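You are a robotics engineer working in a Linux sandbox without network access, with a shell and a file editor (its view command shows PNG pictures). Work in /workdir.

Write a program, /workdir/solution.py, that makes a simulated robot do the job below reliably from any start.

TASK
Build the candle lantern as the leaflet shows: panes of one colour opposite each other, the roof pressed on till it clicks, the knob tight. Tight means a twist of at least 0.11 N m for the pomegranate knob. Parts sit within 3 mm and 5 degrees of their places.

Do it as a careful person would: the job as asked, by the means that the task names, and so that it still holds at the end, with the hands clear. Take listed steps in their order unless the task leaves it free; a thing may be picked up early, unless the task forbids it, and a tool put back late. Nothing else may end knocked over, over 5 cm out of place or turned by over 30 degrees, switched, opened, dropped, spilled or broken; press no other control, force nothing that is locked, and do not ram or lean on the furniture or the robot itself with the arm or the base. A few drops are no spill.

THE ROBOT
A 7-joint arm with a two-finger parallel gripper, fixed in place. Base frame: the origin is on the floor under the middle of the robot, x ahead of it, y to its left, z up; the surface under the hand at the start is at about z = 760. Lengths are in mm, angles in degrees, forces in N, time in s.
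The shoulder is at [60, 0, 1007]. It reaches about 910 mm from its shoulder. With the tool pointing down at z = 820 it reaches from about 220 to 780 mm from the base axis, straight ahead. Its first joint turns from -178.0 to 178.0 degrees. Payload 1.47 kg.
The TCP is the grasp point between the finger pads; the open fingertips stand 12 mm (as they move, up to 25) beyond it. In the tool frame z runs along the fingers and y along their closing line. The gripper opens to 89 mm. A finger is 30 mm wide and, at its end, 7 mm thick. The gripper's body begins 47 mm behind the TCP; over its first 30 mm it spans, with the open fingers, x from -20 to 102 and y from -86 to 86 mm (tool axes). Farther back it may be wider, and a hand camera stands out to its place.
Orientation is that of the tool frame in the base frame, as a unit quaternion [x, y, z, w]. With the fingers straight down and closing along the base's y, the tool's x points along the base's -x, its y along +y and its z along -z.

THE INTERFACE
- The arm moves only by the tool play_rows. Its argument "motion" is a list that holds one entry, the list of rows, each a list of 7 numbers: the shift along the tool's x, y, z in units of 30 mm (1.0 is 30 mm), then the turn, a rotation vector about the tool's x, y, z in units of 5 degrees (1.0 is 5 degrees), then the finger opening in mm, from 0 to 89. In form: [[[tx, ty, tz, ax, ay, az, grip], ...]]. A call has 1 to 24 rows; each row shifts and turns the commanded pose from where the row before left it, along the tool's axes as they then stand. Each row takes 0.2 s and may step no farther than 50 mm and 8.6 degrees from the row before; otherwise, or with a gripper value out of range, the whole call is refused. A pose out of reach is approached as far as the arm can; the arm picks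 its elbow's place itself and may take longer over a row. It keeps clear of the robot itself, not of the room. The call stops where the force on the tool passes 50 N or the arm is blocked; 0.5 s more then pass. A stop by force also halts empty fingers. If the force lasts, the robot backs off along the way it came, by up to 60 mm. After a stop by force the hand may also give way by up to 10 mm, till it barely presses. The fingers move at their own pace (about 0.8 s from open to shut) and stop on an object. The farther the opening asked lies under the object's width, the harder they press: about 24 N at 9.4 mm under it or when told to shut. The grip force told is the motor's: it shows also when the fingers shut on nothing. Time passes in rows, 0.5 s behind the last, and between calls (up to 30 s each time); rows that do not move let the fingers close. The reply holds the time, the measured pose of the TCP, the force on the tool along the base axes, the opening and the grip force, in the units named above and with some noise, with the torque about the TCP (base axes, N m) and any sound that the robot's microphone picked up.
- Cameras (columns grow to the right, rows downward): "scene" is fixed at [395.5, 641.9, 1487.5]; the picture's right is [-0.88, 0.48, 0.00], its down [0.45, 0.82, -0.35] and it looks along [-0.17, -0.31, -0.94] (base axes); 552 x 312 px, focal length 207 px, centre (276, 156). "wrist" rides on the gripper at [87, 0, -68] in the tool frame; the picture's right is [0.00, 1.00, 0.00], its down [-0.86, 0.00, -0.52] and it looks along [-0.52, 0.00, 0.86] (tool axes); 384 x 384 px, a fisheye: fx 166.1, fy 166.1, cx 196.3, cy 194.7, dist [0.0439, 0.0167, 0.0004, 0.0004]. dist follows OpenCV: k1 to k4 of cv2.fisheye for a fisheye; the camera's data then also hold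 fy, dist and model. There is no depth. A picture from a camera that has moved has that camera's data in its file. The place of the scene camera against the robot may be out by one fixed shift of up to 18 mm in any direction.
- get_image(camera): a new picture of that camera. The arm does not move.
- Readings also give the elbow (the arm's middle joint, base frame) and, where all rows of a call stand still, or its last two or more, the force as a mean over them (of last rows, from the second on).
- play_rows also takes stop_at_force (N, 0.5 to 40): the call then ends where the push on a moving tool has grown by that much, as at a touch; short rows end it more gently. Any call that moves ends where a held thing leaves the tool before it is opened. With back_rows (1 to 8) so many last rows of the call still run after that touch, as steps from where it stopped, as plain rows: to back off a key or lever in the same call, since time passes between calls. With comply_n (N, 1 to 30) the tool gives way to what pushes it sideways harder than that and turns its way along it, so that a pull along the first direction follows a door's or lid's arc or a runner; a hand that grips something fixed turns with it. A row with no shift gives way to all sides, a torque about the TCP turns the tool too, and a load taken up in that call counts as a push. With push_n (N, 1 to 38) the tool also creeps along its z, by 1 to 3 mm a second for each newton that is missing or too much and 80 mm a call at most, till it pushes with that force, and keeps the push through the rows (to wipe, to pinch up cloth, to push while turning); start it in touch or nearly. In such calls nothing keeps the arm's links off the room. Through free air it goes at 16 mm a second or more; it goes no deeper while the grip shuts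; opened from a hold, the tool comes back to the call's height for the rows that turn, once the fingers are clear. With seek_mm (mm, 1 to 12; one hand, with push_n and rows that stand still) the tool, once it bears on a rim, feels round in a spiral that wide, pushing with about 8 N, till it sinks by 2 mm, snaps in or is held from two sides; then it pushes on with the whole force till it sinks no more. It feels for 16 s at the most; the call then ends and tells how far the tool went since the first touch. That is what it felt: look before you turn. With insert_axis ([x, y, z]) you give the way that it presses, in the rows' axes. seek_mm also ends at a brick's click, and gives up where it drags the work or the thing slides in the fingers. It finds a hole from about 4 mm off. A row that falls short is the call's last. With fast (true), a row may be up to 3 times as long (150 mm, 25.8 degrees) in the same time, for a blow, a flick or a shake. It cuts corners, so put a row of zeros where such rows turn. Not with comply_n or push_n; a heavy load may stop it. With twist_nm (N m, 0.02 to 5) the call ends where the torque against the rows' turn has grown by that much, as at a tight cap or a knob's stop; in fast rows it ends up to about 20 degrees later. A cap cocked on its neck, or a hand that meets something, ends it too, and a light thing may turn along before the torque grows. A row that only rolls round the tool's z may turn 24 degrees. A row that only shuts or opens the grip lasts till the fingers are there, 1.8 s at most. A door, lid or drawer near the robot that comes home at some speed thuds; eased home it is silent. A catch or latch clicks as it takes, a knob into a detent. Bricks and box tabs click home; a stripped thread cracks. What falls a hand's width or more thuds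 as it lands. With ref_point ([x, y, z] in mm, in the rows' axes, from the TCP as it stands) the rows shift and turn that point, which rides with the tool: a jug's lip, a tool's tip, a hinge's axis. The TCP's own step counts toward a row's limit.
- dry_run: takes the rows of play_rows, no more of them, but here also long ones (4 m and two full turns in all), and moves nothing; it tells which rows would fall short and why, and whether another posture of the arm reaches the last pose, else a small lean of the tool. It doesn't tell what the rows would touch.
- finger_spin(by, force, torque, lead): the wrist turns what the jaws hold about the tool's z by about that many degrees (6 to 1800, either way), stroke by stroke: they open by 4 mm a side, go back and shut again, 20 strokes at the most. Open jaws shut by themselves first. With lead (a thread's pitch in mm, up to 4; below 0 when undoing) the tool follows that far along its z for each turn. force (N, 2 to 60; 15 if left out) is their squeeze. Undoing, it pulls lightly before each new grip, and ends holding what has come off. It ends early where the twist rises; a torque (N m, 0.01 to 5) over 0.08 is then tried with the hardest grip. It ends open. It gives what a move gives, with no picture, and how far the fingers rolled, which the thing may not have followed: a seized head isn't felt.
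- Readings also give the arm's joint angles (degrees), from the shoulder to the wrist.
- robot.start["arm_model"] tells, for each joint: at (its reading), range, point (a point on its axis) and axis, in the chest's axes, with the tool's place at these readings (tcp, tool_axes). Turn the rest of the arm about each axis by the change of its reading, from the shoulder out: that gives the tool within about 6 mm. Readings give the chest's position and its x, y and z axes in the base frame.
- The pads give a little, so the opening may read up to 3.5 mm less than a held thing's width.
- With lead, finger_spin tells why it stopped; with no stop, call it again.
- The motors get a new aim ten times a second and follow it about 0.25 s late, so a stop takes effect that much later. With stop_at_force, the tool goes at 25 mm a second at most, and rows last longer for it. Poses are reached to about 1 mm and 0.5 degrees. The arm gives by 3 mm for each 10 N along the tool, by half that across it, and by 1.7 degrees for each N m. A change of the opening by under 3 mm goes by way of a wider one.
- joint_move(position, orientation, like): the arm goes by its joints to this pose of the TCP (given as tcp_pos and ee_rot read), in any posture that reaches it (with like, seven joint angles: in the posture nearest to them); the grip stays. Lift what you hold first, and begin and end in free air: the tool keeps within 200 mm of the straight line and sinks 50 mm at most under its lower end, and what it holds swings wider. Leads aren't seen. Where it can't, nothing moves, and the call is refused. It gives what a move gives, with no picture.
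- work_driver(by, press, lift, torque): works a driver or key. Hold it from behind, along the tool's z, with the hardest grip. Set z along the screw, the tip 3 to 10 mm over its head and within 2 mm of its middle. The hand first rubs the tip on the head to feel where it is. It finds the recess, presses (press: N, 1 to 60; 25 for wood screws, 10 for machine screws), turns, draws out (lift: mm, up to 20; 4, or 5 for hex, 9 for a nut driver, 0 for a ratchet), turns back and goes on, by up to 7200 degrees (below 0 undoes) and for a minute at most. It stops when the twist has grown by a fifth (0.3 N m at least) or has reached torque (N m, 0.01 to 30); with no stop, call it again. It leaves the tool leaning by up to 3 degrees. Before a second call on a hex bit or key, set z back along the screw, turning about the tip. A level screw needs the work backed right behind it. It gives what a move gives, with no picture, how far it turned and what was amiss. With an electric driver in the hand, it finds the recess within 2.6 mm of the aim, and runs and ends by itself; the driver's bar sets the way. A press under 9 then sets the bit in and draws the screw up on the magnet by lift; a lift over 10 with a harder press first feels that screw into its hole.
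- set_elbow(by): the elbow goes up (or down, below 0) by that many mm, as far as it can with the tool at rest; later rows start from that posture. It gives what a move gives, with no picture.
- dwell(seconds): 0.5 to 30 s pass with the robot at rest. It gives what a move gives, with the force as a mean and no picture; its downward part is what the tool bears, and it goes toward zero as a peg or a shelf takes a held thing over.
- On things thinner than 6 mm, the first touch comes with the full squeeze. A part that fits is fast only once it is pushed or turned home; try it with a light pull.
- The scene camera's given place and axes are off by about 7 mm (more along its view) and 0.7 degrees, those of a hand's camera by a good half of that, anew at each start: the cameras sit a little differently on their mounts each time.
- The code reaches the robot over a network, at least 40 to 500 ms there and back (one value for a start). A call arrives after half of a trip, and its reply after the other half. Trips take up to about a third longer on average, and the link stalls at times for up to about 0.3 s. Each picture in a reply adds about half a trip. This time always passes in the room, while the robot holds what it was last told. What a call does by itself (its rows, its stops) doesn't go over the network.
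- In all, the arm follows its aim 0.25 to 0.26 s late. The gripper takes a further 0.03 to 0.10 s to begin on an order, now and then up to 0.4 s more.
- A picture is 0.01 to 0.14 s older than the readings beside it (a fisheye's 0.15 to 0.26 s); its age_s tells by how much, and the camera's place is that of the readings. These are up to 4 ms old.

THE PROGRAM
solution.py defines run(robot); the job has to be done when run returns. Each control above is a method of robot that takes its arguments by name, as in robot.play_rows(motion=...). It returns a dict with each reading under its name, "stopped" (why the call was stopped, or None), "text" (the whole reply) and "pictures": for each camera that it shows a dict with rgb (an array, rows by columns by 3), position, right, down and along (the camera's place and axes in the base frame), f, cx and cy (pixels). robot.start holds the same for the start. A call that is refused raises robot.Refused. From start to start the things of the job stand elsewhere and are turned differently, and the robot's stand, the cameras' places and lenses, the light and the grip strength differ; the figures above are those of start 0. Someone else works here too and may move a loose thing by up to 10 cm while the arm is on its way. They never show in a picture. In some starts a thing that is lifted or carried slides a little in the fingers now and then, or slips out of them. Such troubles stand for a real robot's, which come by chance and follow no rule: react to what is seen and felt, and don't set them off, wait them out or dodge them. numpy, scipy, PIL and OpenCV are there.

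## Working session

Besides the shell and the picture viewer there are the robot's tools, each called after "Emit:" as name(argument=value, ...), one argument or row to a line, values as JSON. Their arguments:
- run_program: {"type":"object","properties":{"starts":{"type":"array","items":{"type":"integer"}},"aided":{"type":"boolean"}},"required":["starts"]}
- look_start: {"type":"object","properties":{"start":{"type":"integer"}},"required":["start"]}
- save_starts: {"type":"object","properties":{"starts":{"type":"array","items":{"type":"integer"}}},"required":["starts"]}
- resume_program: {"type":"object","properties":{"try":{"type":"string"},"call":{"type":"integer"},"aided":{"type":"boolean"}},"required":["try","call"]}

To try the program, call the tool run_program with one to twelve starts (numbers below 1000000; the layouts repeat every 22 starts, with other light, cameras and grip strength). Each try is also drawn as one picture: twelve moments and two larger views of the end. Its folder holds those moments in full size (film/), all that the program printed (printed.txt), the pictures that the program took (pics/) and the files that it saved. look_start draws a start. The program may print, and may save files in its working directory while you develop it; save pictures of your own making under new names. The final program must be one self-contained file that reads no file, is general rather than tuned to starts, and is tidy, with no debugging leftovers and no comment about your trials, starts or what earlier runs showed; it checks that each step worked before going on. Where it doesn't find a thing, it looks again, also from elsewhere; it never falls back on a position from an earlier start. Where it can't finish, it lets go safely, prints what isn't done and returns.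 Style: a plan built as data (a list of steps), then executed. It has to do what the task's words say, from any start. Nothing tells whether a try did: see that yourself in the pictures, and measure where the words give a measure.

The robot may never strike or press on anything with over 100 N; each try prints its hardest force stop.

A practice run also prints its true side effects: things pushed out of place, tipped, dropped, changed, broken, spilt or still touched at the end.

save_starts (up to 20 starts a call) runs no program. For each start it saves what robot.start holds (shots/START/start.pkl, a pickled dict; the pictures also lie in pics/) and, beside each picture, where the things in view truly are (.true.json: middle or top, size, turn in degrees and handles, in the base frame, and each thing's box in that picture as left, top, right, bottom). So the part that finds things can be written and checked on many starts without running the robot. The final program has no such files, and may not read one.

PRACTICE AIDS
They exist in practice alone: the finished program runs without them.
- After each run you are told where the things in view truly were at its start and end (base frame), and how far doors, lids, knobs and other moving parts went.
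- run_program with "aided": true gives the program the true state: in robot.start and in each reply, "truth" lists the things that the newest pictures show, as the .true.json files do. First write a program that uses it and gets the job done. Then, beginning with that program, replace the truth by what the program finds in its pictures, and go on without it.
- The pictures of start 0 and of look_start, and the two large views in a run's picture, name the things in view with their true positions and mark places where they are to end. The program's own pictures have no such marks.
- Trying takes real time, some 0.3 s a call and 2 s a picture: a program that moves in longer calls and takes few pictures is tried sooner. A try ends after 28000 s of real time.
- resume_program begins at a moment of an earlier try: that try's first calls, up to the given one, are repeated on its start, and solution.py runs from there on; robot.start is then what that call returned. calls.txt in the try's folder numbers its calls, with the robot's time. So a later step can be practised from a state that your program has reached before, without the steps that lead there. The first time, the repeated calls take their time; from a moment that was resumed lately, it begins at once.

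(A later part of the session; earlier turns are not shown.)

View /workdir/runs/034_start37/film.png

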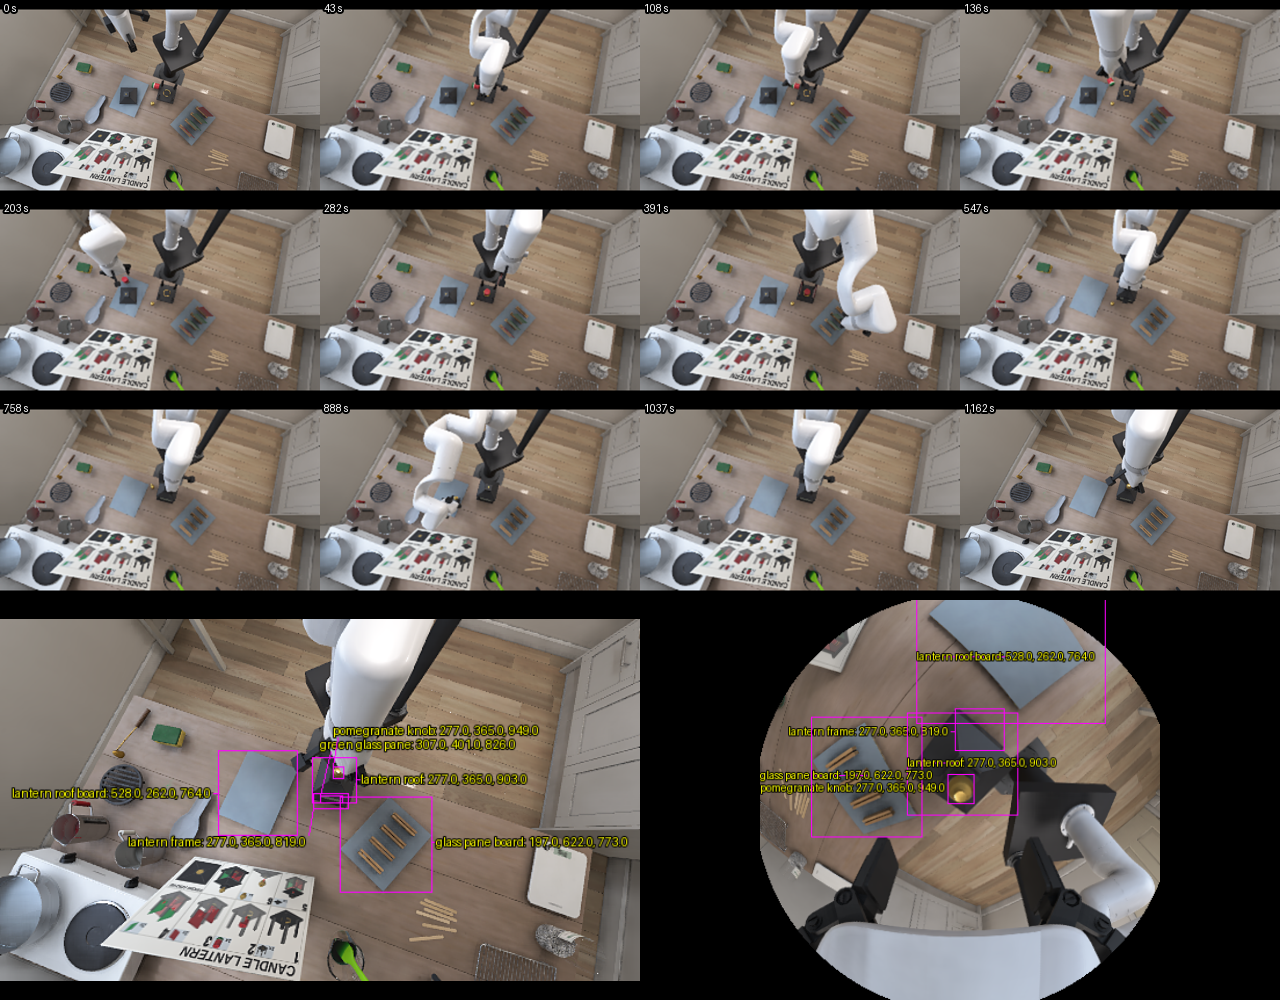

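```bash
cd /workdir; wc -l dev/src/*.py; cat dev/src/a_geom.py dev/src/b_vision.py
```

```text
  239 dev/src/a_geom.py
  317 dev/src/b_vision.py
  165 dev/src/c_arm.py
  107 dev/src/d_plan.py
  626 dev/src/e_job.py
 1454 total
"""Builds the candle lantern: candle, red panes, green panes, roof, knob.

Parts are found by matching their shapes against pictures of the wrist camera,
whose mount is first calibrated on the lantern's frame. Poses are 4x4 matrices
in the base frame; lengths are in mm, angles in degrees, forces in N.
"""
import re
from collections import namedtuple
from functools import cached_property, lru_cache
from itertools import product

import cv2
import numpy as np
from scipy.ndimage import gaussian_filter1d, map_coordinates, maximum_filter
from scipy.spatial import ConvexHull
from scipy.spatial.transform import Rotation


class Trouble(Exception):
    """A step did not go as it should."""


class Missing(Trouble):
    """A thing was not found, wherever it was looked for."""


# ---------------------------------------------------------------- geometry

def shift(x=0.0, y=0.0, z=0.0):
    pose = np.eye(4)
    pose[:3, 3] = x, y, z
    return pose


def turn(x=0.0, y=0.0, z=0.0):
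    """The pose that turns by this rotation vector."""
    pose = np.eye(4)
    pose[:3, :3] = cv2.Rodrigues(np.radians(np.array([x, y, z], float)))[0]
    return pose


def inverse(pose):
    return np.linalg.inv(pose)


def place(pose):
    return pose[:3, 3]


def apply(pose, points):
    return np.asarray(points, float) @ pose[:3, :3].T + place(pose)


def rotation_vector(pose):
    return Rotation.from_matrix(pose[:3, :3]).as_rotvec(degrees=True)


def turned_about(point, vector):
    return shift(*point) @ turn(*vector) @ shift(*-np.asarray(point, float))


def wrap(angle, period=360.0):
    return (angle + period / 2) % period - period / 2


def bearing(vector):
    return np.degrees(np.arctan2(vector[1], vector[0]))


def tilt(pose):
    return np.degrees(np.arccos(np.clip(pose[2, 2], -1, 1)))


def apart(a, b):
    """The level distance between two points."""
    return np.hypot(a[0] - b[0], a[1] - b[1])


def box(x, y, z):
    return np.array(list(product(x, y, z)), float)


def square_stack(*layers):
    """The corners of centred squares, each given as (half side, height)."""
    return np.vstack([box((-h, h), (-h, h), (z,)) for h, z in layers])


def round_stack(*layers):
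    """Points on centred circles, each given as (radius, height)."""
    a = np.radians(np.arange(0, 360, 15))
    return np.vstack([np.c_[r * np.cos(a), r * np.sin(a), np.full(len(a), z)] for r, z in layers])


def four_times(points):
    return [apply(turn(z=a), points) for a in (0, 90, 180, 270)]


# ------------------------------------------------------------------ shapes

class Shape:
    """A rigid body as coloured convex solids."""

    def __init__(self, *solids):
        self.colours = [colour for colour, _ in solids]
        self.solids = [points for _, points in solids]
        self.points = np.vstack(self.solids)
        self.starts = np.cumsum([0] + [len(s) for s in self.solids])
        self.centres = np.array([s.mean(0) for s in self.solids])
        self.faces = [np.unique(ConvexHull(s).equations.round(5), axis=0) for s in self.solids]

    @cached_property
    def skin(self):
        """Points about 5 mm apart all over the surface."""
        clouds = [self.points]
        for solid, faces in zip(self.solids, self.faces):
            grid = box(*[np.linspace(a, b, int((b - a) / 5) + 2) for a, b in zip(solid.min(0), solid.max(0))])
            clouds.append(grid[abs((grid @ faces[:, :3].T + faces[:, 3]).max(1) + 1.5) < 2])
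        return np.vstack(clouds)


class Part(Shape):
    """A shape that is looked for, with z up from the middle of its foot.

    A disc of radius `core` round its middle shows its main colour. `rests` lists the
    ways it can lie: each a slant, with the turns about the vertical that are worth trying.
    `slack` is how far its height and its slant may differ from these."""

    def __init__(self, colour, middle, core, rests, slack, *solids):
        super().__init__(*solids)
        self.colour, self.core, self.rests, self.slack = colour, core, rests, slack
        self.middle = np.array([0.0, 0.0, middle])


class Thing(namedtuple("Thing", "shape pose")):
    """A shape at a pose."""

    @property
    def middle(self):
        return apply(self.pose, self.shape.middle)

    @property
    def points(self):
        return apply(self.pose, self.shape.points)

    @property
    def skin(self):
        return apply(self.pose, self.shape.skin)

    def moved(self, motion):
        return Thing(self.shape, motion @ self.pose)

    def gap(self, points):
        """How near these points come to the thing."""
        local = apply(inverse(self.pose), points).T
        return min((f[:, :3] @ local + f[:, 3:]).max(0).min(initial=np.inf) for f in self.shape.faces)

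    def depths(self, eye, rays):
        """For each solid, how far from the eye these rays enter it."""
        eye, rays = apply(inverse(self.pose), eye), rays @ self.pose[:3, :3]
        for faces in self.shape.faces:
            slope = rays @ faces[:, :3].T + 1e-12
            crossing = -(faces[:, :3] @ eye + faces[:, 3]) / slope
            enter, leave = np.where(slope < 0, crossing, 0).max(-1), np.where(slope > 0, crossing, np.inf).min(-1)
            yield np.where(enter < leave, enter, np.inf)


TABLE_Z = 760.0
SHOULDER = np.array([60.0, 0.0, 1007.0])
NEAREST, FARTHEST = 230.0, 840.0
BOARD_HEIGHT, HOLDER_HEIGHT = 9.0, 18.0
FRAME_FLOOR, RING_TOP, POST_TOP, GROOVE_OFFSET = 14.0, 23.0, 119.0, 47.0
PANE_WIDTH, PANE_THICKNESS, PANE_HEIGHT = 84.0, 3.0, 104.0
CANDLE_WIDTH, CANDLE_HEIGHT = 40.0, 52.0
ROOF_LIP, CHIMNEY_FOOT, CHIMNEY_TOP, STUD_TOP, CHIMNEY_WIDTH = 9.0, 40.0, 59.3, 66.0, 36.0
KNOB_WIDTH, KNOB_WAIST = 30.0, 20.5

ROUND, SQUARE, OBLONG, ANY_WAY = [0], range(0, 90, 15), range(0, 180, 12), range(0, 360, 20)

FRAME = Part(
    "dark", FRAME_FLOOR, 60, [(0, SQUARE)], (1, 0.05),
    ("dark", square_stack((62.7, 6.5), (62.7, 11.7))),
    *[("dark", p) for p in four_times(box((37.9, 51.1), (42.9, 51.1), (11.7, POST_TOP)))],
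    *[("dark", p) for p in four_times(box((42.9, 51.1), (37.9, 51.1), (11.7, POST_TOP)))],
    ("brass", round_stack((25, RING_TOP - 1), (25, RING_TOP))),
    ("dark", round_stack((21.3, RING_TOP), (21.3, RING_TOP + 0.1))))
ROOF = Part(
    "dark", 25, 50, [(0, SQUARE), (129, ANY_WAY)], (5, 4),
    ("dark", square_stack((60.2, 8.7), (60.2, 11.1), (18, CHIMNEY_FOOT))),
    ("dark", square_stack((17.8, CHIMNEY_FOOT), (17.8, CHIMNEY_TOP))),
    ("dark", square_stack((42, 0), (42, ROOF_LIP))),
    ("brass", round_stack((4, CHIMNEY_TOP), (4, STUD_TOP))))
CANDLE = Part(
    "red", CANDLE_HEIGHT / 2, 16, [(0, ROUND), (90, ANY_WAY)], (5, 8),
    ("green", round_stack((20, 0), (20, 11))),
    (None, round_stack((20, 11), (20, 17))),
    ("red", round_stack((20, 17), (20, CANDLE_HEIGHT))))
KNOB = Part(
    "brass", KNOB_WAIST, 12, [(0, ROUND), (73, ANY_WAY)], (5, 1),
    ("brass", round_stack((8, 0), (8, 10))),
    ("brass", round_stack((8, 9.5), (12, 13), (14, 16.5), (15, KNOB_WAIST), (14.4, 24.5), (12.2, 30), (4, 34.4))),
    ("brass", round_stack((4, 34.4), (6, 40))))
GLASS = box((-PANE_WIDTH / 2, PANE_WIDTH / 2), (-PANE_THICKNESS / 2, PANE_THICKNESS / 2), (0, PANE_HEIGHT))
RED_PANE, GREEN_PANE = (
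    Part(colour, PANE_HEIGHT / 2, 35, [(90, OBLONG)], (8, 8), (colour, GLASS)) for colour in ("red", "green"))
PANES = (RED_PANE, GREEN_PANE)
BOARD = Part("blue", 8, 130, [(0, OBLONG)], (1, 0.05), ("blue", box((-100, 100), (-130, 130), (7, BOARD_HEIGHT))))
SLOT_PITCH = 58.0
SLOTS = [shift(0, k * SLOT_PITCH, BOARD_HEIGHT) for k in (-1.5, -0.5, 0.5, 1.5)]
HOLDERS = Part(
    "brass", HOLDER_HEIGHT, 130, [], None,
    *[("brass", apply(slot, box((-50, 50), (-10, 10), (0, HOLDER_HEIGHT)))) for slot in SLOTS])
RACK = Part(
    "blue", 8, 130, [(0, OBLONG)], (1, 0.05), ("blue", BOARD.points),
    *[(None, holder) for holder in HOLDERS.solids], *[(None, apply(slot, GLASS)) for slot in SLOTS])

FULL_OPENING = 89.0


def fingertip(opening):
    """How far the fingertips stand beyond the TCP: they swing on links 55 mm long."""
    return np.sqrt(55 ** 2 - (opening / 2 - 9) ** 2) - 30.5


@lru_cache(None)
def hand(opening, with_wrist=True):
    """The fingers, their links and the palm in the tool frame, and the camera and wrist behind them."""
    tip, inner = fingertip(opening), opening / 2
    boxes = [((-21, 21), (-58, 58), (-75, -46))]
    for outer, z in ((7, (tip - 17, tip)), (13, (tip - 40, tip - 17)),
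                     (22, (tip - 54, tip - 38)), (43, (-75, tip - 54))):
        boxes += [((-15, 15), (inner, inner + outer), z), ((-15, 15), (-inner - outer, -inner), z)]
    if with_wrist:
        boxes += [((-38, 38), (-66, 66), (-100, -73)), ((-46, 46), (-66, 66), (-150, -100)),
                  ((-78, -40), (-34, 34), (-165, -92)), ((72, 110), (-16, 16), (-98, -58)),
                  ((40, 92), (-10, 10), (-135, -88)), ((-54, 54), (-54, 54), (-200, -150)),
                  ((-85, 85), (-85, 85), (-290, -200))]
    else:
        boxes += [((-200, 30), (-200, 200), (-300, -48))]
    return Shape(*[(None, box(*ranges)) for ranges in boxes])


# ------------------------------------------------------------------ vision

def ramp(value, low, high):
    return np.clip((value - low) / (high - low), 0, 1)


def camera_pose(data):
    u, _, v = np.linalg.svd(np.array([data["right"], data["down"], data["along"]], float).T)
    pose = shift(*data["position"])
    pose[:3, :3] = u @ v
    return pose


class Camera:
    """The wrist's fisheye: its lens, its told mount, the correction of that mount,
    and the gain that makes the room's usual colour white."""

    def __init__(self, data, tool):
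        self.focal = np.array([data["f"], data["fy"]], float)
        self.centre = np.array([data["cx"], data["cy"]], float)
        self.distortion = np.array(data["dist"], float)
        self.mount = inverse(tool) @ camera_pose(data)
        self.correction = np.eye(4)
        self.gain = np.ones(3)
        rows, columns = data["rgb"].shape[:2]
        pixels = np.dstack(np.meshgrid(np.arange(columns), np.arange(rows))).astype(float)
        self.pixel_rays = self.rays(pixels).astype(np.float32)
        self.rim = np.linalg.norm(pixels - self.centre, axis=2) > 0.5 * columns

    def learn_mount(self, pictures):
        """Tells the mount from the readings' own offset: the one turns with the tool, the other does not."""
        sums = np.vstack([np.c_[p.reading[:3, :3], np.eye(3)] for p in pictures] + [0.3 * np.eye(6)[3:]])
        offsets = np.concatenate([place(p.told) - place(p.reading) for p in pictures] + [np.zeros(3)])
        turns = [rotation_vector(inverse(p.reading) @ p.told) for p in pictures]
        self.mount = shift(*np.linalg.lstsq(sums, offsets, rcond=None)[0][:3]) @ turn(*np.mean(turns, axis=0))

    def balance(self, pictures):
        colours = np.vstack([p.rgb[p.open > 0] for p in pictures]) + 1.0
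        total = colours.sum(1, keepdims=True)
        self.gain = 1 / (np.median(colours / total, axis=0) * np.median(total))

    def _stretch(self, angle):
        return 1 + np.polyval([*self.distortion[::-1], 0], angle ** 2)

    def pixels(self, points):
        off = np.hypot(points[..., 0], points[..., 1]) + 1e-9
        angle = np.arctan2(off, points[..., 2])
        return points[..., :2] * (angle * self._stretch(angle) / off)[..., None] * self.focal + self.centre

    def rays(self, pixels):
        flat = (pixels - self.centre) / self.focal
        off = np.linalg.norm(flat, axis=-1, keepdims=True) + 1e-9
        angle = off
        for _ in range(12):
            angle = off / self._stretch(angle)
        return np.concatenate([flat * np.sin(angle) / off, np.cos(angle)], axis=-1)

    def blind(self, opening):
        """The pixels that show the hand itself, or nothing."""
        body = Thing(hand(round(opening), with_wrist=False), inverse(self.mount @ self.correction))
        hidden = np.min(list(body.depths(np.zeros(3), self.pixel_rays[::2, ::2])), axis=0) < np.inf
        hidden = cv2.resize(hidden.astype(np.uint8), self.rim.shape[::-1], interpolation=cv2.INTER_NEAREST)
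        return cv2.dilate(hidden | self.rim, np.ones((5, 5), np.uint8)) > 0


class Picture:
    """A wrist picture. For each colour, `match` tells how surely a pixel has it,
    and `signal` is a channel that falls off at the outline of a thing of that colour."""

    def __init__(self, camera, data, reading, opening):
        self.camera, self.reading = camera, reading
        self.told = camera_pose(data)
        self.rgb = data["rgb"]
        self.open = (~camera.blind(opening)).astype(np.float32)

    @cached_property
    def signal(self):
        r, g, b = np.moveaxis((self.rgb * self.camera.gain).astype(np.float32), 2, 0)
        return {"dark": -(r + g + b) / 3, "red": r - 2 * g + b, "green": 2 * g - r - b,
                "brass": g - b, "blue": b - r}

    @cached_property
    def match(self):
        light = -self.signal["dark"]
        magenta, yellow, cool = (self.signal[c] / (3 * light + 0.2) for c in ("red", "brass", "blue"))
        redder = -cool - yellow
        return {
            "dark": ramp(light, 0.9, 0.65) * ramp(cool, 0.02, 0.05) * ramp(abs(magenta), 0.08, 0.04)
            * ramp(cool * light, 0.1, 0.07),
            "red": ramp(magenta, 0.08, 0.18) * ramp(redder, 0.0, 0.05),
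            "green": ramp(-magenta, 0.05, 0.13) * ramp(-redder, 0.04, 0.08),
            "brass": ramp(yellow, 0.04, 0.1) * ramp(redder, -0.07, -0.04),
            "blue": ramp(cool, 0.08, 0.11) * ramp(abs(magenta), 0.08, 0.04)}

    @property
    def tool(self):
        return self.told @ inverse(self.camera.mount)

    @property
    def pose(self):
        return self.told @ self.camera.correction

    def pixels(self, points):
        pose = self.pose
        return self.camera.pixels((points - place(pose)) @ pose[:3, :3])

    def rays(self, pixels):
        return self.camera.rays(pixels) @ self.pose[:3, :3].T

    def sample(self, image, pixels):
        return map_coordinates(image, [pixels[..., 1], pixels[..., 0]], order=1)

    def overlap(self, thing, others=()):
        """How well the colours within and around a thing's silhouette agree with it
        (1 at best), and the weight that this judgement deserves."""
        shape, eye = thing.shape, place(self.told)
        pixels = self.pixels(thing.points)
        low = np.clip(pixels.min(0) - 4, 0, None).astype(int)
        high = np.minimum(pixels.max(0) + 5, self.open.shape[::-1]).astype(int)
        if (high - low < 3).any():
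            return 0.0, 0.0
        layers = []
        for owner in (thing, *others):
            corners = ((self.pixels(owner.points) - low) * 16).astype(np.int32)
            distances = np.linalg.norm(apply(owner.pose, owner.shape.centres) - eye, axis=1)
            for i, colour in enumerate(owner.shape.colours):
                label = 1 + shape.colours.index(colour) if owner is thing else 255
                layers.append((distances[i], label, corners[owner.shape.starts[i]:owner.shape.starts[i + 1]]))
        window = np.s_[low[1]:high[1], low[0]:high[0]]
        seen = self.open[window]
        labels = np.zeros(seen.shape, np.uint8)
        for _, label, corners in sorted(layers, key=lambda layer: -layer[0]):
            cv2.fillConvexPoly(labels, cv2.convexHull(corners), label, shift=4)
        agreement, weight = 0.0, 1e-6
        for colour in set(shape.colours) - {None}:
            inside = (labels == 1 + shape.colours.index(colour)) * seen
            area = inside.sum()
            if area > 0:
                agreement += (inside * self.match[colour][window]).sum() / np.sqrt(area)
                weight += np.sqrt(area)
        own = ((labels > 0) & (labels < 255)).astype(np.uint8)
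        halo = cv2.dilate(own, np.ones((5, 5), np.uint8)) * (labels == 0) * seen
        spill = (halo * self.match[shape.colour][window]).sum() / (halo.sum() + 1)
        return agreement / weight - 0.5 * spill, weight

    def outline(self, thing, others=()):
        """For each solid of a thing, its colour and points along its visible outline: their
        places in the thing's frame, their pixels and their outward directions in the picture."""
        eye = place(self.pose)
        ahead = (thing.middle - eye) / np.linalg.norm(thing.middle - eye)
        across = np.cross(ahead, self.pose[:3, 1])
        axes = np.array([across, np.cross(ahead, across), ahead]).T
        for index, (colour, solid) in enumerate(zip(thing.shape.colours, thing.shape.solids)):
            local = (apply(thing.pose, solid) - eye) @ axes
            if colour is None or local[:, 2].min() < 5:
                continue
            order = cv2.convexHull((local[:, :2] / local[:, 2:]).astype(np.float32), returnPoints=False)[:, 0]
            corners = solid[np.r_[order, order[0]]]
            steps = np.linalg.norm(np.diff(self.pixels(apply(thing.pose, corners)), axis=0), axis=1)
            run = np.r_[0, np.cumsum(steps)]
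            marks = np.arange(1.0, max(run[-1], 2), 2.0)
            points, beside = (np.array([np.interp(m, run, c) for c in corners.T]).T for m in (marks, marks + 0.05))
            pixels = self.pixels(apply(thing.pose, points))
            along = self.pixels(apply(thing.pose, beside)) - pixels
            outward = along[:, ::-1] * (1, -1) / (np.linalg.norm(along, axis=1, keepdims=True) + 1e-12)
            outward *= np.sign(np.sum((pixels - pixels.mean(0)) * outward))
            probes = pixels + outward * np.array([-1.5, 0.4, 1.7, 3.0])[:, None, None]
            keep = (self.sample(self.open, probes) > 0.99).all(0)
            rays, distance = self.rays(probes[1:]), np.linalg.norm(apply(thing.pose, points) - eye, axis=1)
            for owner in (thing, *others):
                for i, depth in enumerate(owner.depths(eye, rays)):
                    if owner is not thing or i != index:
                        keep &= (depth >= (np.inf if owner.shape.colours[i] == colour else distance - 1)).all(0)
            yield colour, points[keep], pixels[keep], outward[keep]

    def edges(self, thing, reach, others=()):
        """Looks up to `reach` pixels to either side of a thing's outline for its true edge.
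        Returns the outline's points and outward directions, the edge's pixels and where one was found."""
        results = [(np.zeros((0, 3)), np.zeros((0, 2)), np.zeros((0, 2)), np.zeros(0, bool))]
        offsets = np.arange(-reach - 1.5, reach + 1.51, 0.25)
        for colour, points, pixels, outward in self.outline(thing, others):
            profile = self.sample(self.signal[colour], pixels[:, None] + outward[:, None] * offsets[:, None])
            fall = -4 * gaussian_filter1d(profile, 2.5, axis=1, order=1, mode="nearest")
            before, here, after = fall[:, 4:-6], fall[:, 5:-5], fall[:, 6:-4]
            merit = here * (here >= before) * (here > after) * np.exp(-0.5 * (offsets[5:-5] / (reach + 0.5)) ** 2)
            best = np.arange(len(points)), merit.argmax(1)
            curve = np.minimum(before[best] - 2 * here[best] + after[best], -1e-6)
            offset = offsets[5:-5][best[1]] + np.clip(0.125 * (before[best] - after[best]) / curve, -0.25, 0.25)
            results.append((points, outward, pixels + outward * offset[:, None], (merit[best] > 0) & (here[best] > 0.04)))
        return [np.concatenate(column) for column in zip(*results)]


def likeness(thing, pictures, others=()):
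    scores, weights = np.array([p.overlap(thing, others) for p in pictures]).T
    return scores @ weights / (weights.sum() + 3)


def nudged(thing, step, axes):
    """The thing shifted along and turned about these axes, round its middle."""
    return thing.moved(shift(*axes @ step[:3]) @ turned_about(thing.middle, axes @ step[3:]))


def climb(thing, pictures, steps, others=(), rounds=3):
    """Moves a thing in ever finer steps for as long as its likeness grows."""
    best = likeness(thing, pictures, others)
    moves = [sign * row for row in np.diag(np.array(steps, float)) if row.any() for sign in (1, -1)]
    for scale in 0.5 ** np.arange(rounds):
        for _ in range(6):
            before = best
            for move in moves:
                trial = nudged(thing, scale * move, np.eye(3))
                score = likeness(trial, pictures, others)
                if score > best + 1e-3:
                    thing, best = trial, score
            if best == before:
                break
    return best, thing


def colour_spots(pictures, colour, height, radius, around, within, count):
    """The places near a point where most of a level disc at this height shows the colour."""
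    cell = max(3.0, radius / 6)
    ticks = np.arange(-within - 2 * radius, within + 2 * radius, cell)
    x, y = np.meshgrid(around[0] + ticks, around[1] + ticks)
    grid = np.dstack([x, y, np.full(x.shape, height)])
    votes, weights = 0.0, 0.02
    for picture in pictures:
        pixels, eye = picture.pixels(grid), place(picture.pose)
        weight = picture.sample(picture.open, pixels) * ((eye[2] - height) / np.linalg.norm(grid - eye, axis=2)) ** 4
        votes, weights = votes + weight * picture.sample(picture.match[colour], pixels), weights + weight
    share, around_it = (cv2.GaussianBlur(votes / weights, (0, 0), k * radius / cell) for k in (0.55, 1.2))
    share -= 0.6 * around_it
    distance = apart((x, y), SHOULDER)
    allowed = (apart((x, y), around) < within) & (distance > NEAREST) & (distance < FARTHEST)
    peaks = np.argwhere((share == maximum_filter(share, int(radius / cell) + 2)) & (share > 0.08) & allowed)
    return [grid[i, j] for i, j in sorted(peaks, key=lambda ij: -share[tuple(ij)])[:count]]


def fit(thing, pictures, spread, others=(), axes=np.eye(3), mount_spread=None):
    """Lays a thing's outline onto the edges in the pictures. `spread` tells how far it may be off,
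    along and about the axes; with `mount_spread` the camera's mount is corrected as well.
    Returns the share of its outline that then lies on an edge, and the thing."""
    camera = pictures[0].camera
    distance = min(np.linalg.norm(thing.middle - place(p.told)) for p in pictures)
    widest = np.clip(1.5 * max(spread[:3]) * camera.focal[0] / distance, 3, 12)
    stiffness = 1 / (np.r_[spread, np.zeros(6) if mount_spread is None else mount_spread, 0.3] + 1e-5) ** 2
    gone = np.zeros(13)
    for reach in np.geomspace(widest, 1.5, 4 if widest < 6 else 6):
        found = [p.edges(thing, reach, others) for p in pictures]
        for _ in range(3):
            rows, misses = [], []
            for picture, (points, outward, pixels, seen) in zip(pictures, found):
                points, eye = apply(thing.pose, points), picture.pose
                model = picture.pixels(points)
                slope = np.array([((picture.pixels(points + d) - model) * outward).sum(1) / 0.01
                                  for d in 0.01 * np.eye(3)]).T
                rows.append(np.hstack([
                    slope @ axes, np.radians(np.cross(points - thing.middle, slope)) @ axes,
                    -slope @ eye[:3, :3], -np.radians(np.cross(points - place(eye), slope)) @ eye[:3, :3],
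                    np.ones((len(points), 1))]))
                misses.append(np.where(seen, ((model - pixels) * outward).sum(1) + gone[12], 1e3))
            jacobian, miss = np.vstack(rows), np.concatenate(misses)
            weighted = jacobian.T * (1 + (4 * miss / reach) ** 2) ** -2 / 0.5 ** 2
            step = -np.linalg.solve(weighted @ jacobian + np.diag(stiffness), weighted @ miss + stiffness * gone)
            gone += step
            thing = nudged(thing, step[:6], axes)
            if mount_spread is not None:
                camera.correction = camera.correction @ shift(*step[6:9]) @ turn(*step[9:12])
    return np.sum(abs(miss) < 0.8) / (len(miss) + 5), thing


def search(shape, pictures, around, within, others=(), count=8):
    """Things of this shape that rest near a point, each with its merit (1 at best), best first."""
    found = []
    for spot in colour_spots(pictures, shape.colour, TABLE_Z + shape.middle[2], shape.core, around, within, count):
        for slant, yaws in shape.rests:
            rest = turn(x=slant) @ shift(*-shape.middle)
            rest = shift(*spot[:2], TABLE_Z + 2 - apply(rest, shape.points)[:, 2].min()) @ rest
            guesses = [Thing(shape, turned_about(spot, (0, 0, yaw)) @ rest) for yaw in yaws]
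            best = np.argmax([likeness(guess, pictures, others) for guess in guesses])
            found += [settle(guesses[i], pictures, others) for i in {best, (best + len(yaws) // 2) % len(yaws)}]
    return sorted(found, key=lambda entry: -entry[0])


def settle(guess, pictures, others=(), nimble=True):
    """Fits a guess by colour (if it may be far off), then by the edges in the clearest pictures.
    Returns its merit, and it."""
    shape, thing = guess.shape, guess
    step, (rise, slant) = (shape.core / 4, shape.slack) if nimble else (2, (3, 2))
    if nimble:
        _, thing = climb(thing, pictures, (step, step, min(rise, 4), 0, 0, 10), others)
        if shape.colour != "dark" and slant > 1:
            _, thing = climb(thing, pictures, (2, 2, 2, slant, slant, 4), others)
    share, thing = fit(thing, clearest(thing, pictures), (step, step, rise, slant, slant, 8), others)
    return (share + likeness(thing, pictures, others)) / 2, thing


def settle_upright(guess, pictures, others):
    """Fits a pane that stands in a slot: it can shift and turn, and sway a little."""
    _, pane = climb(guess, pictures, (4, 4, 0, 0, 0, 3), others)
    share, pane = fit(pane, clearest(pane, pictures), (4, 4, 0.5, 1.5, 0.1, 3), others, axes=pane.pose[:3, :3])
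    return (share + likeness(pane, pictures, others)) / 2, pane


def clearest(thing, pictures):
    return sorted(pictures, key=lambda picture: -picture.overlap(thing)[1])[:2]


def distinct(found):
    """The best of these finds at each place, best first."""
    kept = []
    for merit, thing in sorted(found, key=lambda entry: -entry[0]):
        if all(apart(thing.middle, other.middle) > 30 for _, other in kept):
            kept.append((merit, thing))
    return kept
```

```bash
cd /workdir; cat dev/src/c_arm.py dev/src/d_plan.py
```

```text
# --------------------------------------------------------------------- arm

DOWN = turn(x=180)
FULL_STRETCH, FULL_ROLL = 640.0, 150.0


def stretch(tool):
    """How far the arm has to stretch, from shoulder to wrist, for this pose of the tool."""
    wrist = apply(tool, (0, 0, -247)) - SHOULDER
    along = wrist @ tool[:3, 2]
    return np.hypot(along, np.sqrt(max(wrist @ wrist - along ** 2, 0)) - 76)


def tool_pose(radius, azimuth, height, roll=0.0, lean_aside=0.0, lean_out=0.0):
    """The tool in polar terms round the shoulder. With no roll its camera is on the far side."""
    return (shift(*SHOULDER[:2], height) @ turn(z=azimuth) @ shift(radius)
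            @ turn(lean_aside, -lean_out) @ turn(z=roll) @ DOWN)


def posture(tool):
    """The inverse of tool_pose."""
    azimuth = bearing(place(tool) - SHOULDER)
    local = turn(z=-azimuth) @ tool
    lean = np.array([local[1, 2], local[0, 2]])
    lean *= (180 - tilt(local)) / (np.linalg.norm(lean) + 1e-9)
    roll = bearing((turn(-lean[0], lean[1]) @ local)[:3, 0])
    return np.array([apart(place(tool), SHOULDER), azimuth, tool[2, 3], roll, *lean])


def within_reach(terms):
    """The pose for these polar terms, leaning outward as far as it takes to reach it."""
    terms = np.array(terms, float)
    while stretch(tool_pose(*terms)) > FULL_STRETCH + 2 and terms[5] < 60:
        terms[5] += 1
    return tool_pose(*terms)


def between(start, goal, step, degrees=7.0):
    """Evenly spaced poses on the straight way from one pose to another."""
    way, spin = place(goal) - place(start), rotation_vector(inverse(start) @ goal)
    count = int(max(np.linalg.norm(way) / step, np.linalg.norm(spin) / degrees)) + 1
    return [shift(*share * way) @ start @ turn(*share * spin) for share in np.arange(1, count + 1) / count]


class Arm:
    """Moves the tool to poses in the base frame, and notices when a held thing is lost."""

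    def __init__(self, robot):
        self.robot = robot
        self.bias = np.zeros(3)
        self.held_width = None
        self.clicked = False
        self.note(robot.start)
        self.opening = min(self.width, FULL_OPENING)
        self.aim = self.pose

    @property
    def pose(self):
        return shift(*self.bias) @ self.reading

    @property
    def roll(self):
        return -self.joints[6]

    def height_over(self, pose):
        return self.pose[2, 3] - pose[2, 3]

    def note(self, reply):
        self.reading = shift(*reply["tcp_pos"])
        self.reading[:3, :3] = Rotation.from_quat(reply["ee_rot"]).as_matrix()
        self.width, self.joints = reply["gripper_width"], reply["joint angles"]
        self.listen(reply)
        if self.held_width and self.width < self.held_width - min(8, self.held_width / 2):
            self.held_width, self.aim = None, self.pose
            raise Trouble("the part slipped out of the fingers")
        return reply

    def listen(self, reply):
        """Follows the roof's catch by ear: it snaps as it takes, and pops as it lets go."""
        for sound in re.findall("snap|click|pop", str(reply.get("heard"))):
            self.clicked = sound != "pop"
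        return reply

    def agree_with(self, picture):
        """Takes the tool to be where the camera says, so that seeing and moving share one frame."""
        change = place(picture.tool) - place(self.pose)
        self.bias, self.aim = self.bias + change, shift(*change) @ self.aim

    def rows(self, poses):
        steps = [inverse(a) @ b for a, b in zip([self.aim, *poses], poses)]
        return [np.r_[place(step) / 30, rotation_vector(step) / 5, self.opening].tolist() for step in steps]

    def can_follow(self, poses):
        return "fall short" not in self.listen(self.robot.dry_run(motion=[self.rows(poses)]))["text"]

    def play(self, poses, **options):
        """Plays one row for each pose. Returns why the tool was stopped, if it was."""
        for first in range(0, len(poses), 24):
            batch = poses[first:first + 24]
            reply = self.note(self.robot.play_rows(motion=[self.rows(batch)], **options))
            if reply["stopped"] or {"push_n", "comply_n"} & set(options) or "out of reach" in reply["text"]:
                self.aim = self.pose
                if "out of reach" in reply["text"]:
                    raise Trouble("the arm could not reach that far")
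                return reply["stopped"]
            self.aim = batch[-1]
        return None

    def move(self, *waypoints, step=35.0, rest=0):
        """Moves through free air, and then rests for so many rows."""
        poses = [pose for a, b in zip((self.aim, *waypoints), waypoints) for pose in between(a, b, step)]
        if self.play(poses + [poses[-1]] * rest):
            raise Trouble("the hand met something on its way")
        miss = place(self.pose) - place(self.aim)
        self.aim = shift(*0.5 * miss) @ self.aim @ turn(*0.5 * rotation_vector(inverse(self.aim) @ self.pose))

    def raise_elbow(self):
        """Brings the elbow back up if it has swung to the side."""
        if abs(self.joints[2]) > 30:
            self.note(self.robot.set_elbow(by=300))

    def steady(self, goal, tolerance):
        """Moves to a pose, and corrects until the tool is there."""
        for _ in range(6):
            self.move(goal, step=20, rest=2)
            askew = np.linalg.norm(rotation_vector(inverse(goal) @ self.pose))
            if apart(place(goal), place(self.pose)) < tolerance and askew < 0.6 * tolerance:
                break

    def feel(self, goal, force, step=4.0):
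        """Moves slowly toward a pose. Returns whether a touch ended the move."""
        return bool(self.play(between(self.aim, goal, step, degrees=2), stop_at_force=force))

    def press(self, force, rows=8):
        self.play([self.aim] * rows, push_n=force)

    def seek(self, radius):
        """Bears down and feels round for a gap. Returns the level way that the tool went."""
        before = place(self.pose)
        self.play([self.aim] * 2, push_n=4, seek_mm=radius, insert_axis=(-self.aim[2, :3]).tolist())
        return (place(self.pose) - before)[:2]

    def open(self, opening):
        self.held_width, self.opening = None, opening
        self.play([self.aim])

    def grip(self, width):
        """Shuts the fingers on something of this width."""
        self.open(0.0)
        if abs(self.width - width) > min(4.5, 0.6 * width):
            raise Trouble(f"the fingers closed to {self.width:.0f} mm instead of {width:.0f} mm")
        self.held_width = self.width

    def pinch(self, width, firmly):
        """Closes the fingers on something in stages, so that they don't knock it."""
        for squeeze in (-3, 4, 7.5) if firmly else (-3, 4):
            self.open(width - squeeze)
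        if self.width < width - 2.5:
            raise Trouble("there is nothing between the fingers")

    def screw(self, axis, angle, **options):
        """Turns the tool clockwise round an upright axis. Returns whether a rising twist stopped it."""
        return bool(self.play([turned_about(axis, (0, 0, -a)) @ self.aim for a in range(8, angle + 1, 8)], **options))


# ------------------------------------------------------------------- grips

APPROACH = 45.0
Grip = namedtuple("Grip", "cost pose width opening clearance")


def grip_at(height, depth, width, opening, slant=0.0, aside=0.0, along=0.0, across=0.0, cost=0.0, clearance=1.5):
    """A grip in a part's frame. The fingers close along its y axis, turned by `across`, round the point
    (`along`, 0, `height`). They slant from its z axis, their tips reach `depth` beyond that point,
    and they stay `clearance` above what the part rests on."""
    pose = shift(along, 0, height) @ turn(z=across) @ turn(y=slant) @ DOWN @ shift(aside, 0, depth - fingertip(width))
    return Grip(cost, pose, width, opening, clearance)


def fitting(part, grips):
    """Those of the grips in which the hand meets the part only with its pads."""
    return [grip for grip in grips if Thing(hand(grip.width + 2), grip.pose).gap(part.skin) > 0.5]


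def approach(tool, distance):
    """The tool drawn back from a grip: as nearly upward as the gap between its fingers allows."""
    up = np.array([0, 0, 1]) - tool[2, 1] * tool[:3, 1]
    near = min(distance, APPROACH)
    return shift(z=distance - near) @ shift(*near * up / np.linalg.norm(up)) @ tool


def strain(tool):
    """What it costs the arm to hold the tool so, and to lift it a little."""
    lean = 180 - tilt(tool)
    if lean > 66 or max(stretch(tool), stretch(shift(z=30) @ tool)) > FULL_STRETCH:
        return np.inf
    roll = posture(tool)[3]
    return (roll / 100) ** 2 + (lean / 30) ** 2 if abs(roll) < FULL_ROLL else np.inf


class Room:
    """The free space between the things on the table, less a margin."""

    def __init__(self, things, boards, margin):
        self.points = np.vstack([np.zeros((0, 3))] + [thing.skin for thing in things])
        self.boards, self.margin = list(boards), margin

    def headroom(self, points):
        """How high the lowest of these points is above the table and the boards."""
        points = points[points[:, 2] < TABLE_Z + 2 * BOARD_HEIGHT]
        over_board = np.zeros(len(points), bool)
        for board in self.boards:
            over_board |= (abs(apply(inverse(board.pose), points)) < BOARD.points.max(0) + (1, 1, 99)).all(1)
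        return (points[:, 2] - TABLE_Z - BOARD_HEIGHT * over_board).min(initial=np.inf)

    def crowding(self, tool, grip, opening):
        """What it costs that the hand passes close to things on its way down to this pose."""
        if self.headroom(Thing(hand(grip.width), tool).skin) < grip.clearance:
            return np.inf
        if self.headroom(Thing(hand(opening), tool).skin) < grip.clearance:
            return np.inf
        points, gap = self.points[apart(self.points.T, place(tool)) < 280], np.inf
        for distance in (0, 15, 30, 45, 70, 100, 130):
            gap = min(gap, Thing(hand(opening), approach(tool, distance)).gap(points) - self.margin)
            if gap < 1:
                return np.inf
        return (max(12 - gap, 0) / 5) ** 2

    def easiest(self, poses, grip, opening, limit):
        """Of a part's poses, the one at which a grip costs least (and under the limit), with that cost."""
        best = None
        for cost, i in sorted((strain(pose @ grip.pose), i) for i, pose in enumerate(poses)):
            if cost >= limit:
                break
            cost += self.crowding(poses[i] @ grip.pose, grip, opening)
            if cost < limit:
                limit, best = cost, poses[i]
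        return (np.inf if best is None else limit), best

    def transfers(self, sources, goals, grips):
        """Ways to take a part from one of its poses to one of the goals, as (source, grip, goal), best first."""
        ways, limit = [], 30.0
        for grip in sorted(grips, key=lambda g: g.cost):
            taking, source = self.easiest(sources, grip, grip.opening, limit - grip.cost)
            if source is not None:
                leaving, goal = self.easiest(goals, grip, parting(grip), limit - grip.cost - taking)
                if goal is not None:
                    ways.append((grip.cost + taking + leaving, source, grip, goal))
                    limit = min(limit, ways[-1][0] + 1)
        return [way[1:] for way in sorted(ways, key=lambda way: way[0])]


def parting(grip):
    """The opening that lets a part go."""
    return min(grip.width + 12, FULL_OPENING)


def alike(thing, turns):
    """The poses in which a part would look the same. A round one that lies starts with its y axis level."""
    pose = thing.pose
    if len(turns) > 4 and lies(thing):
        pose = pose @ turn(z=bearing(pose[2, :2]))
    poses = [pose @ turn(z=angle) for angle in turns]
    if thing.shape in PANES and lies(thing):
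        poses += [pose @ shift(z=PANE_HEIGHT) @ turn(x=180) for pose in poses]
    return poses


def lies(thing):
    return tilt(thing.pose) > 30
```

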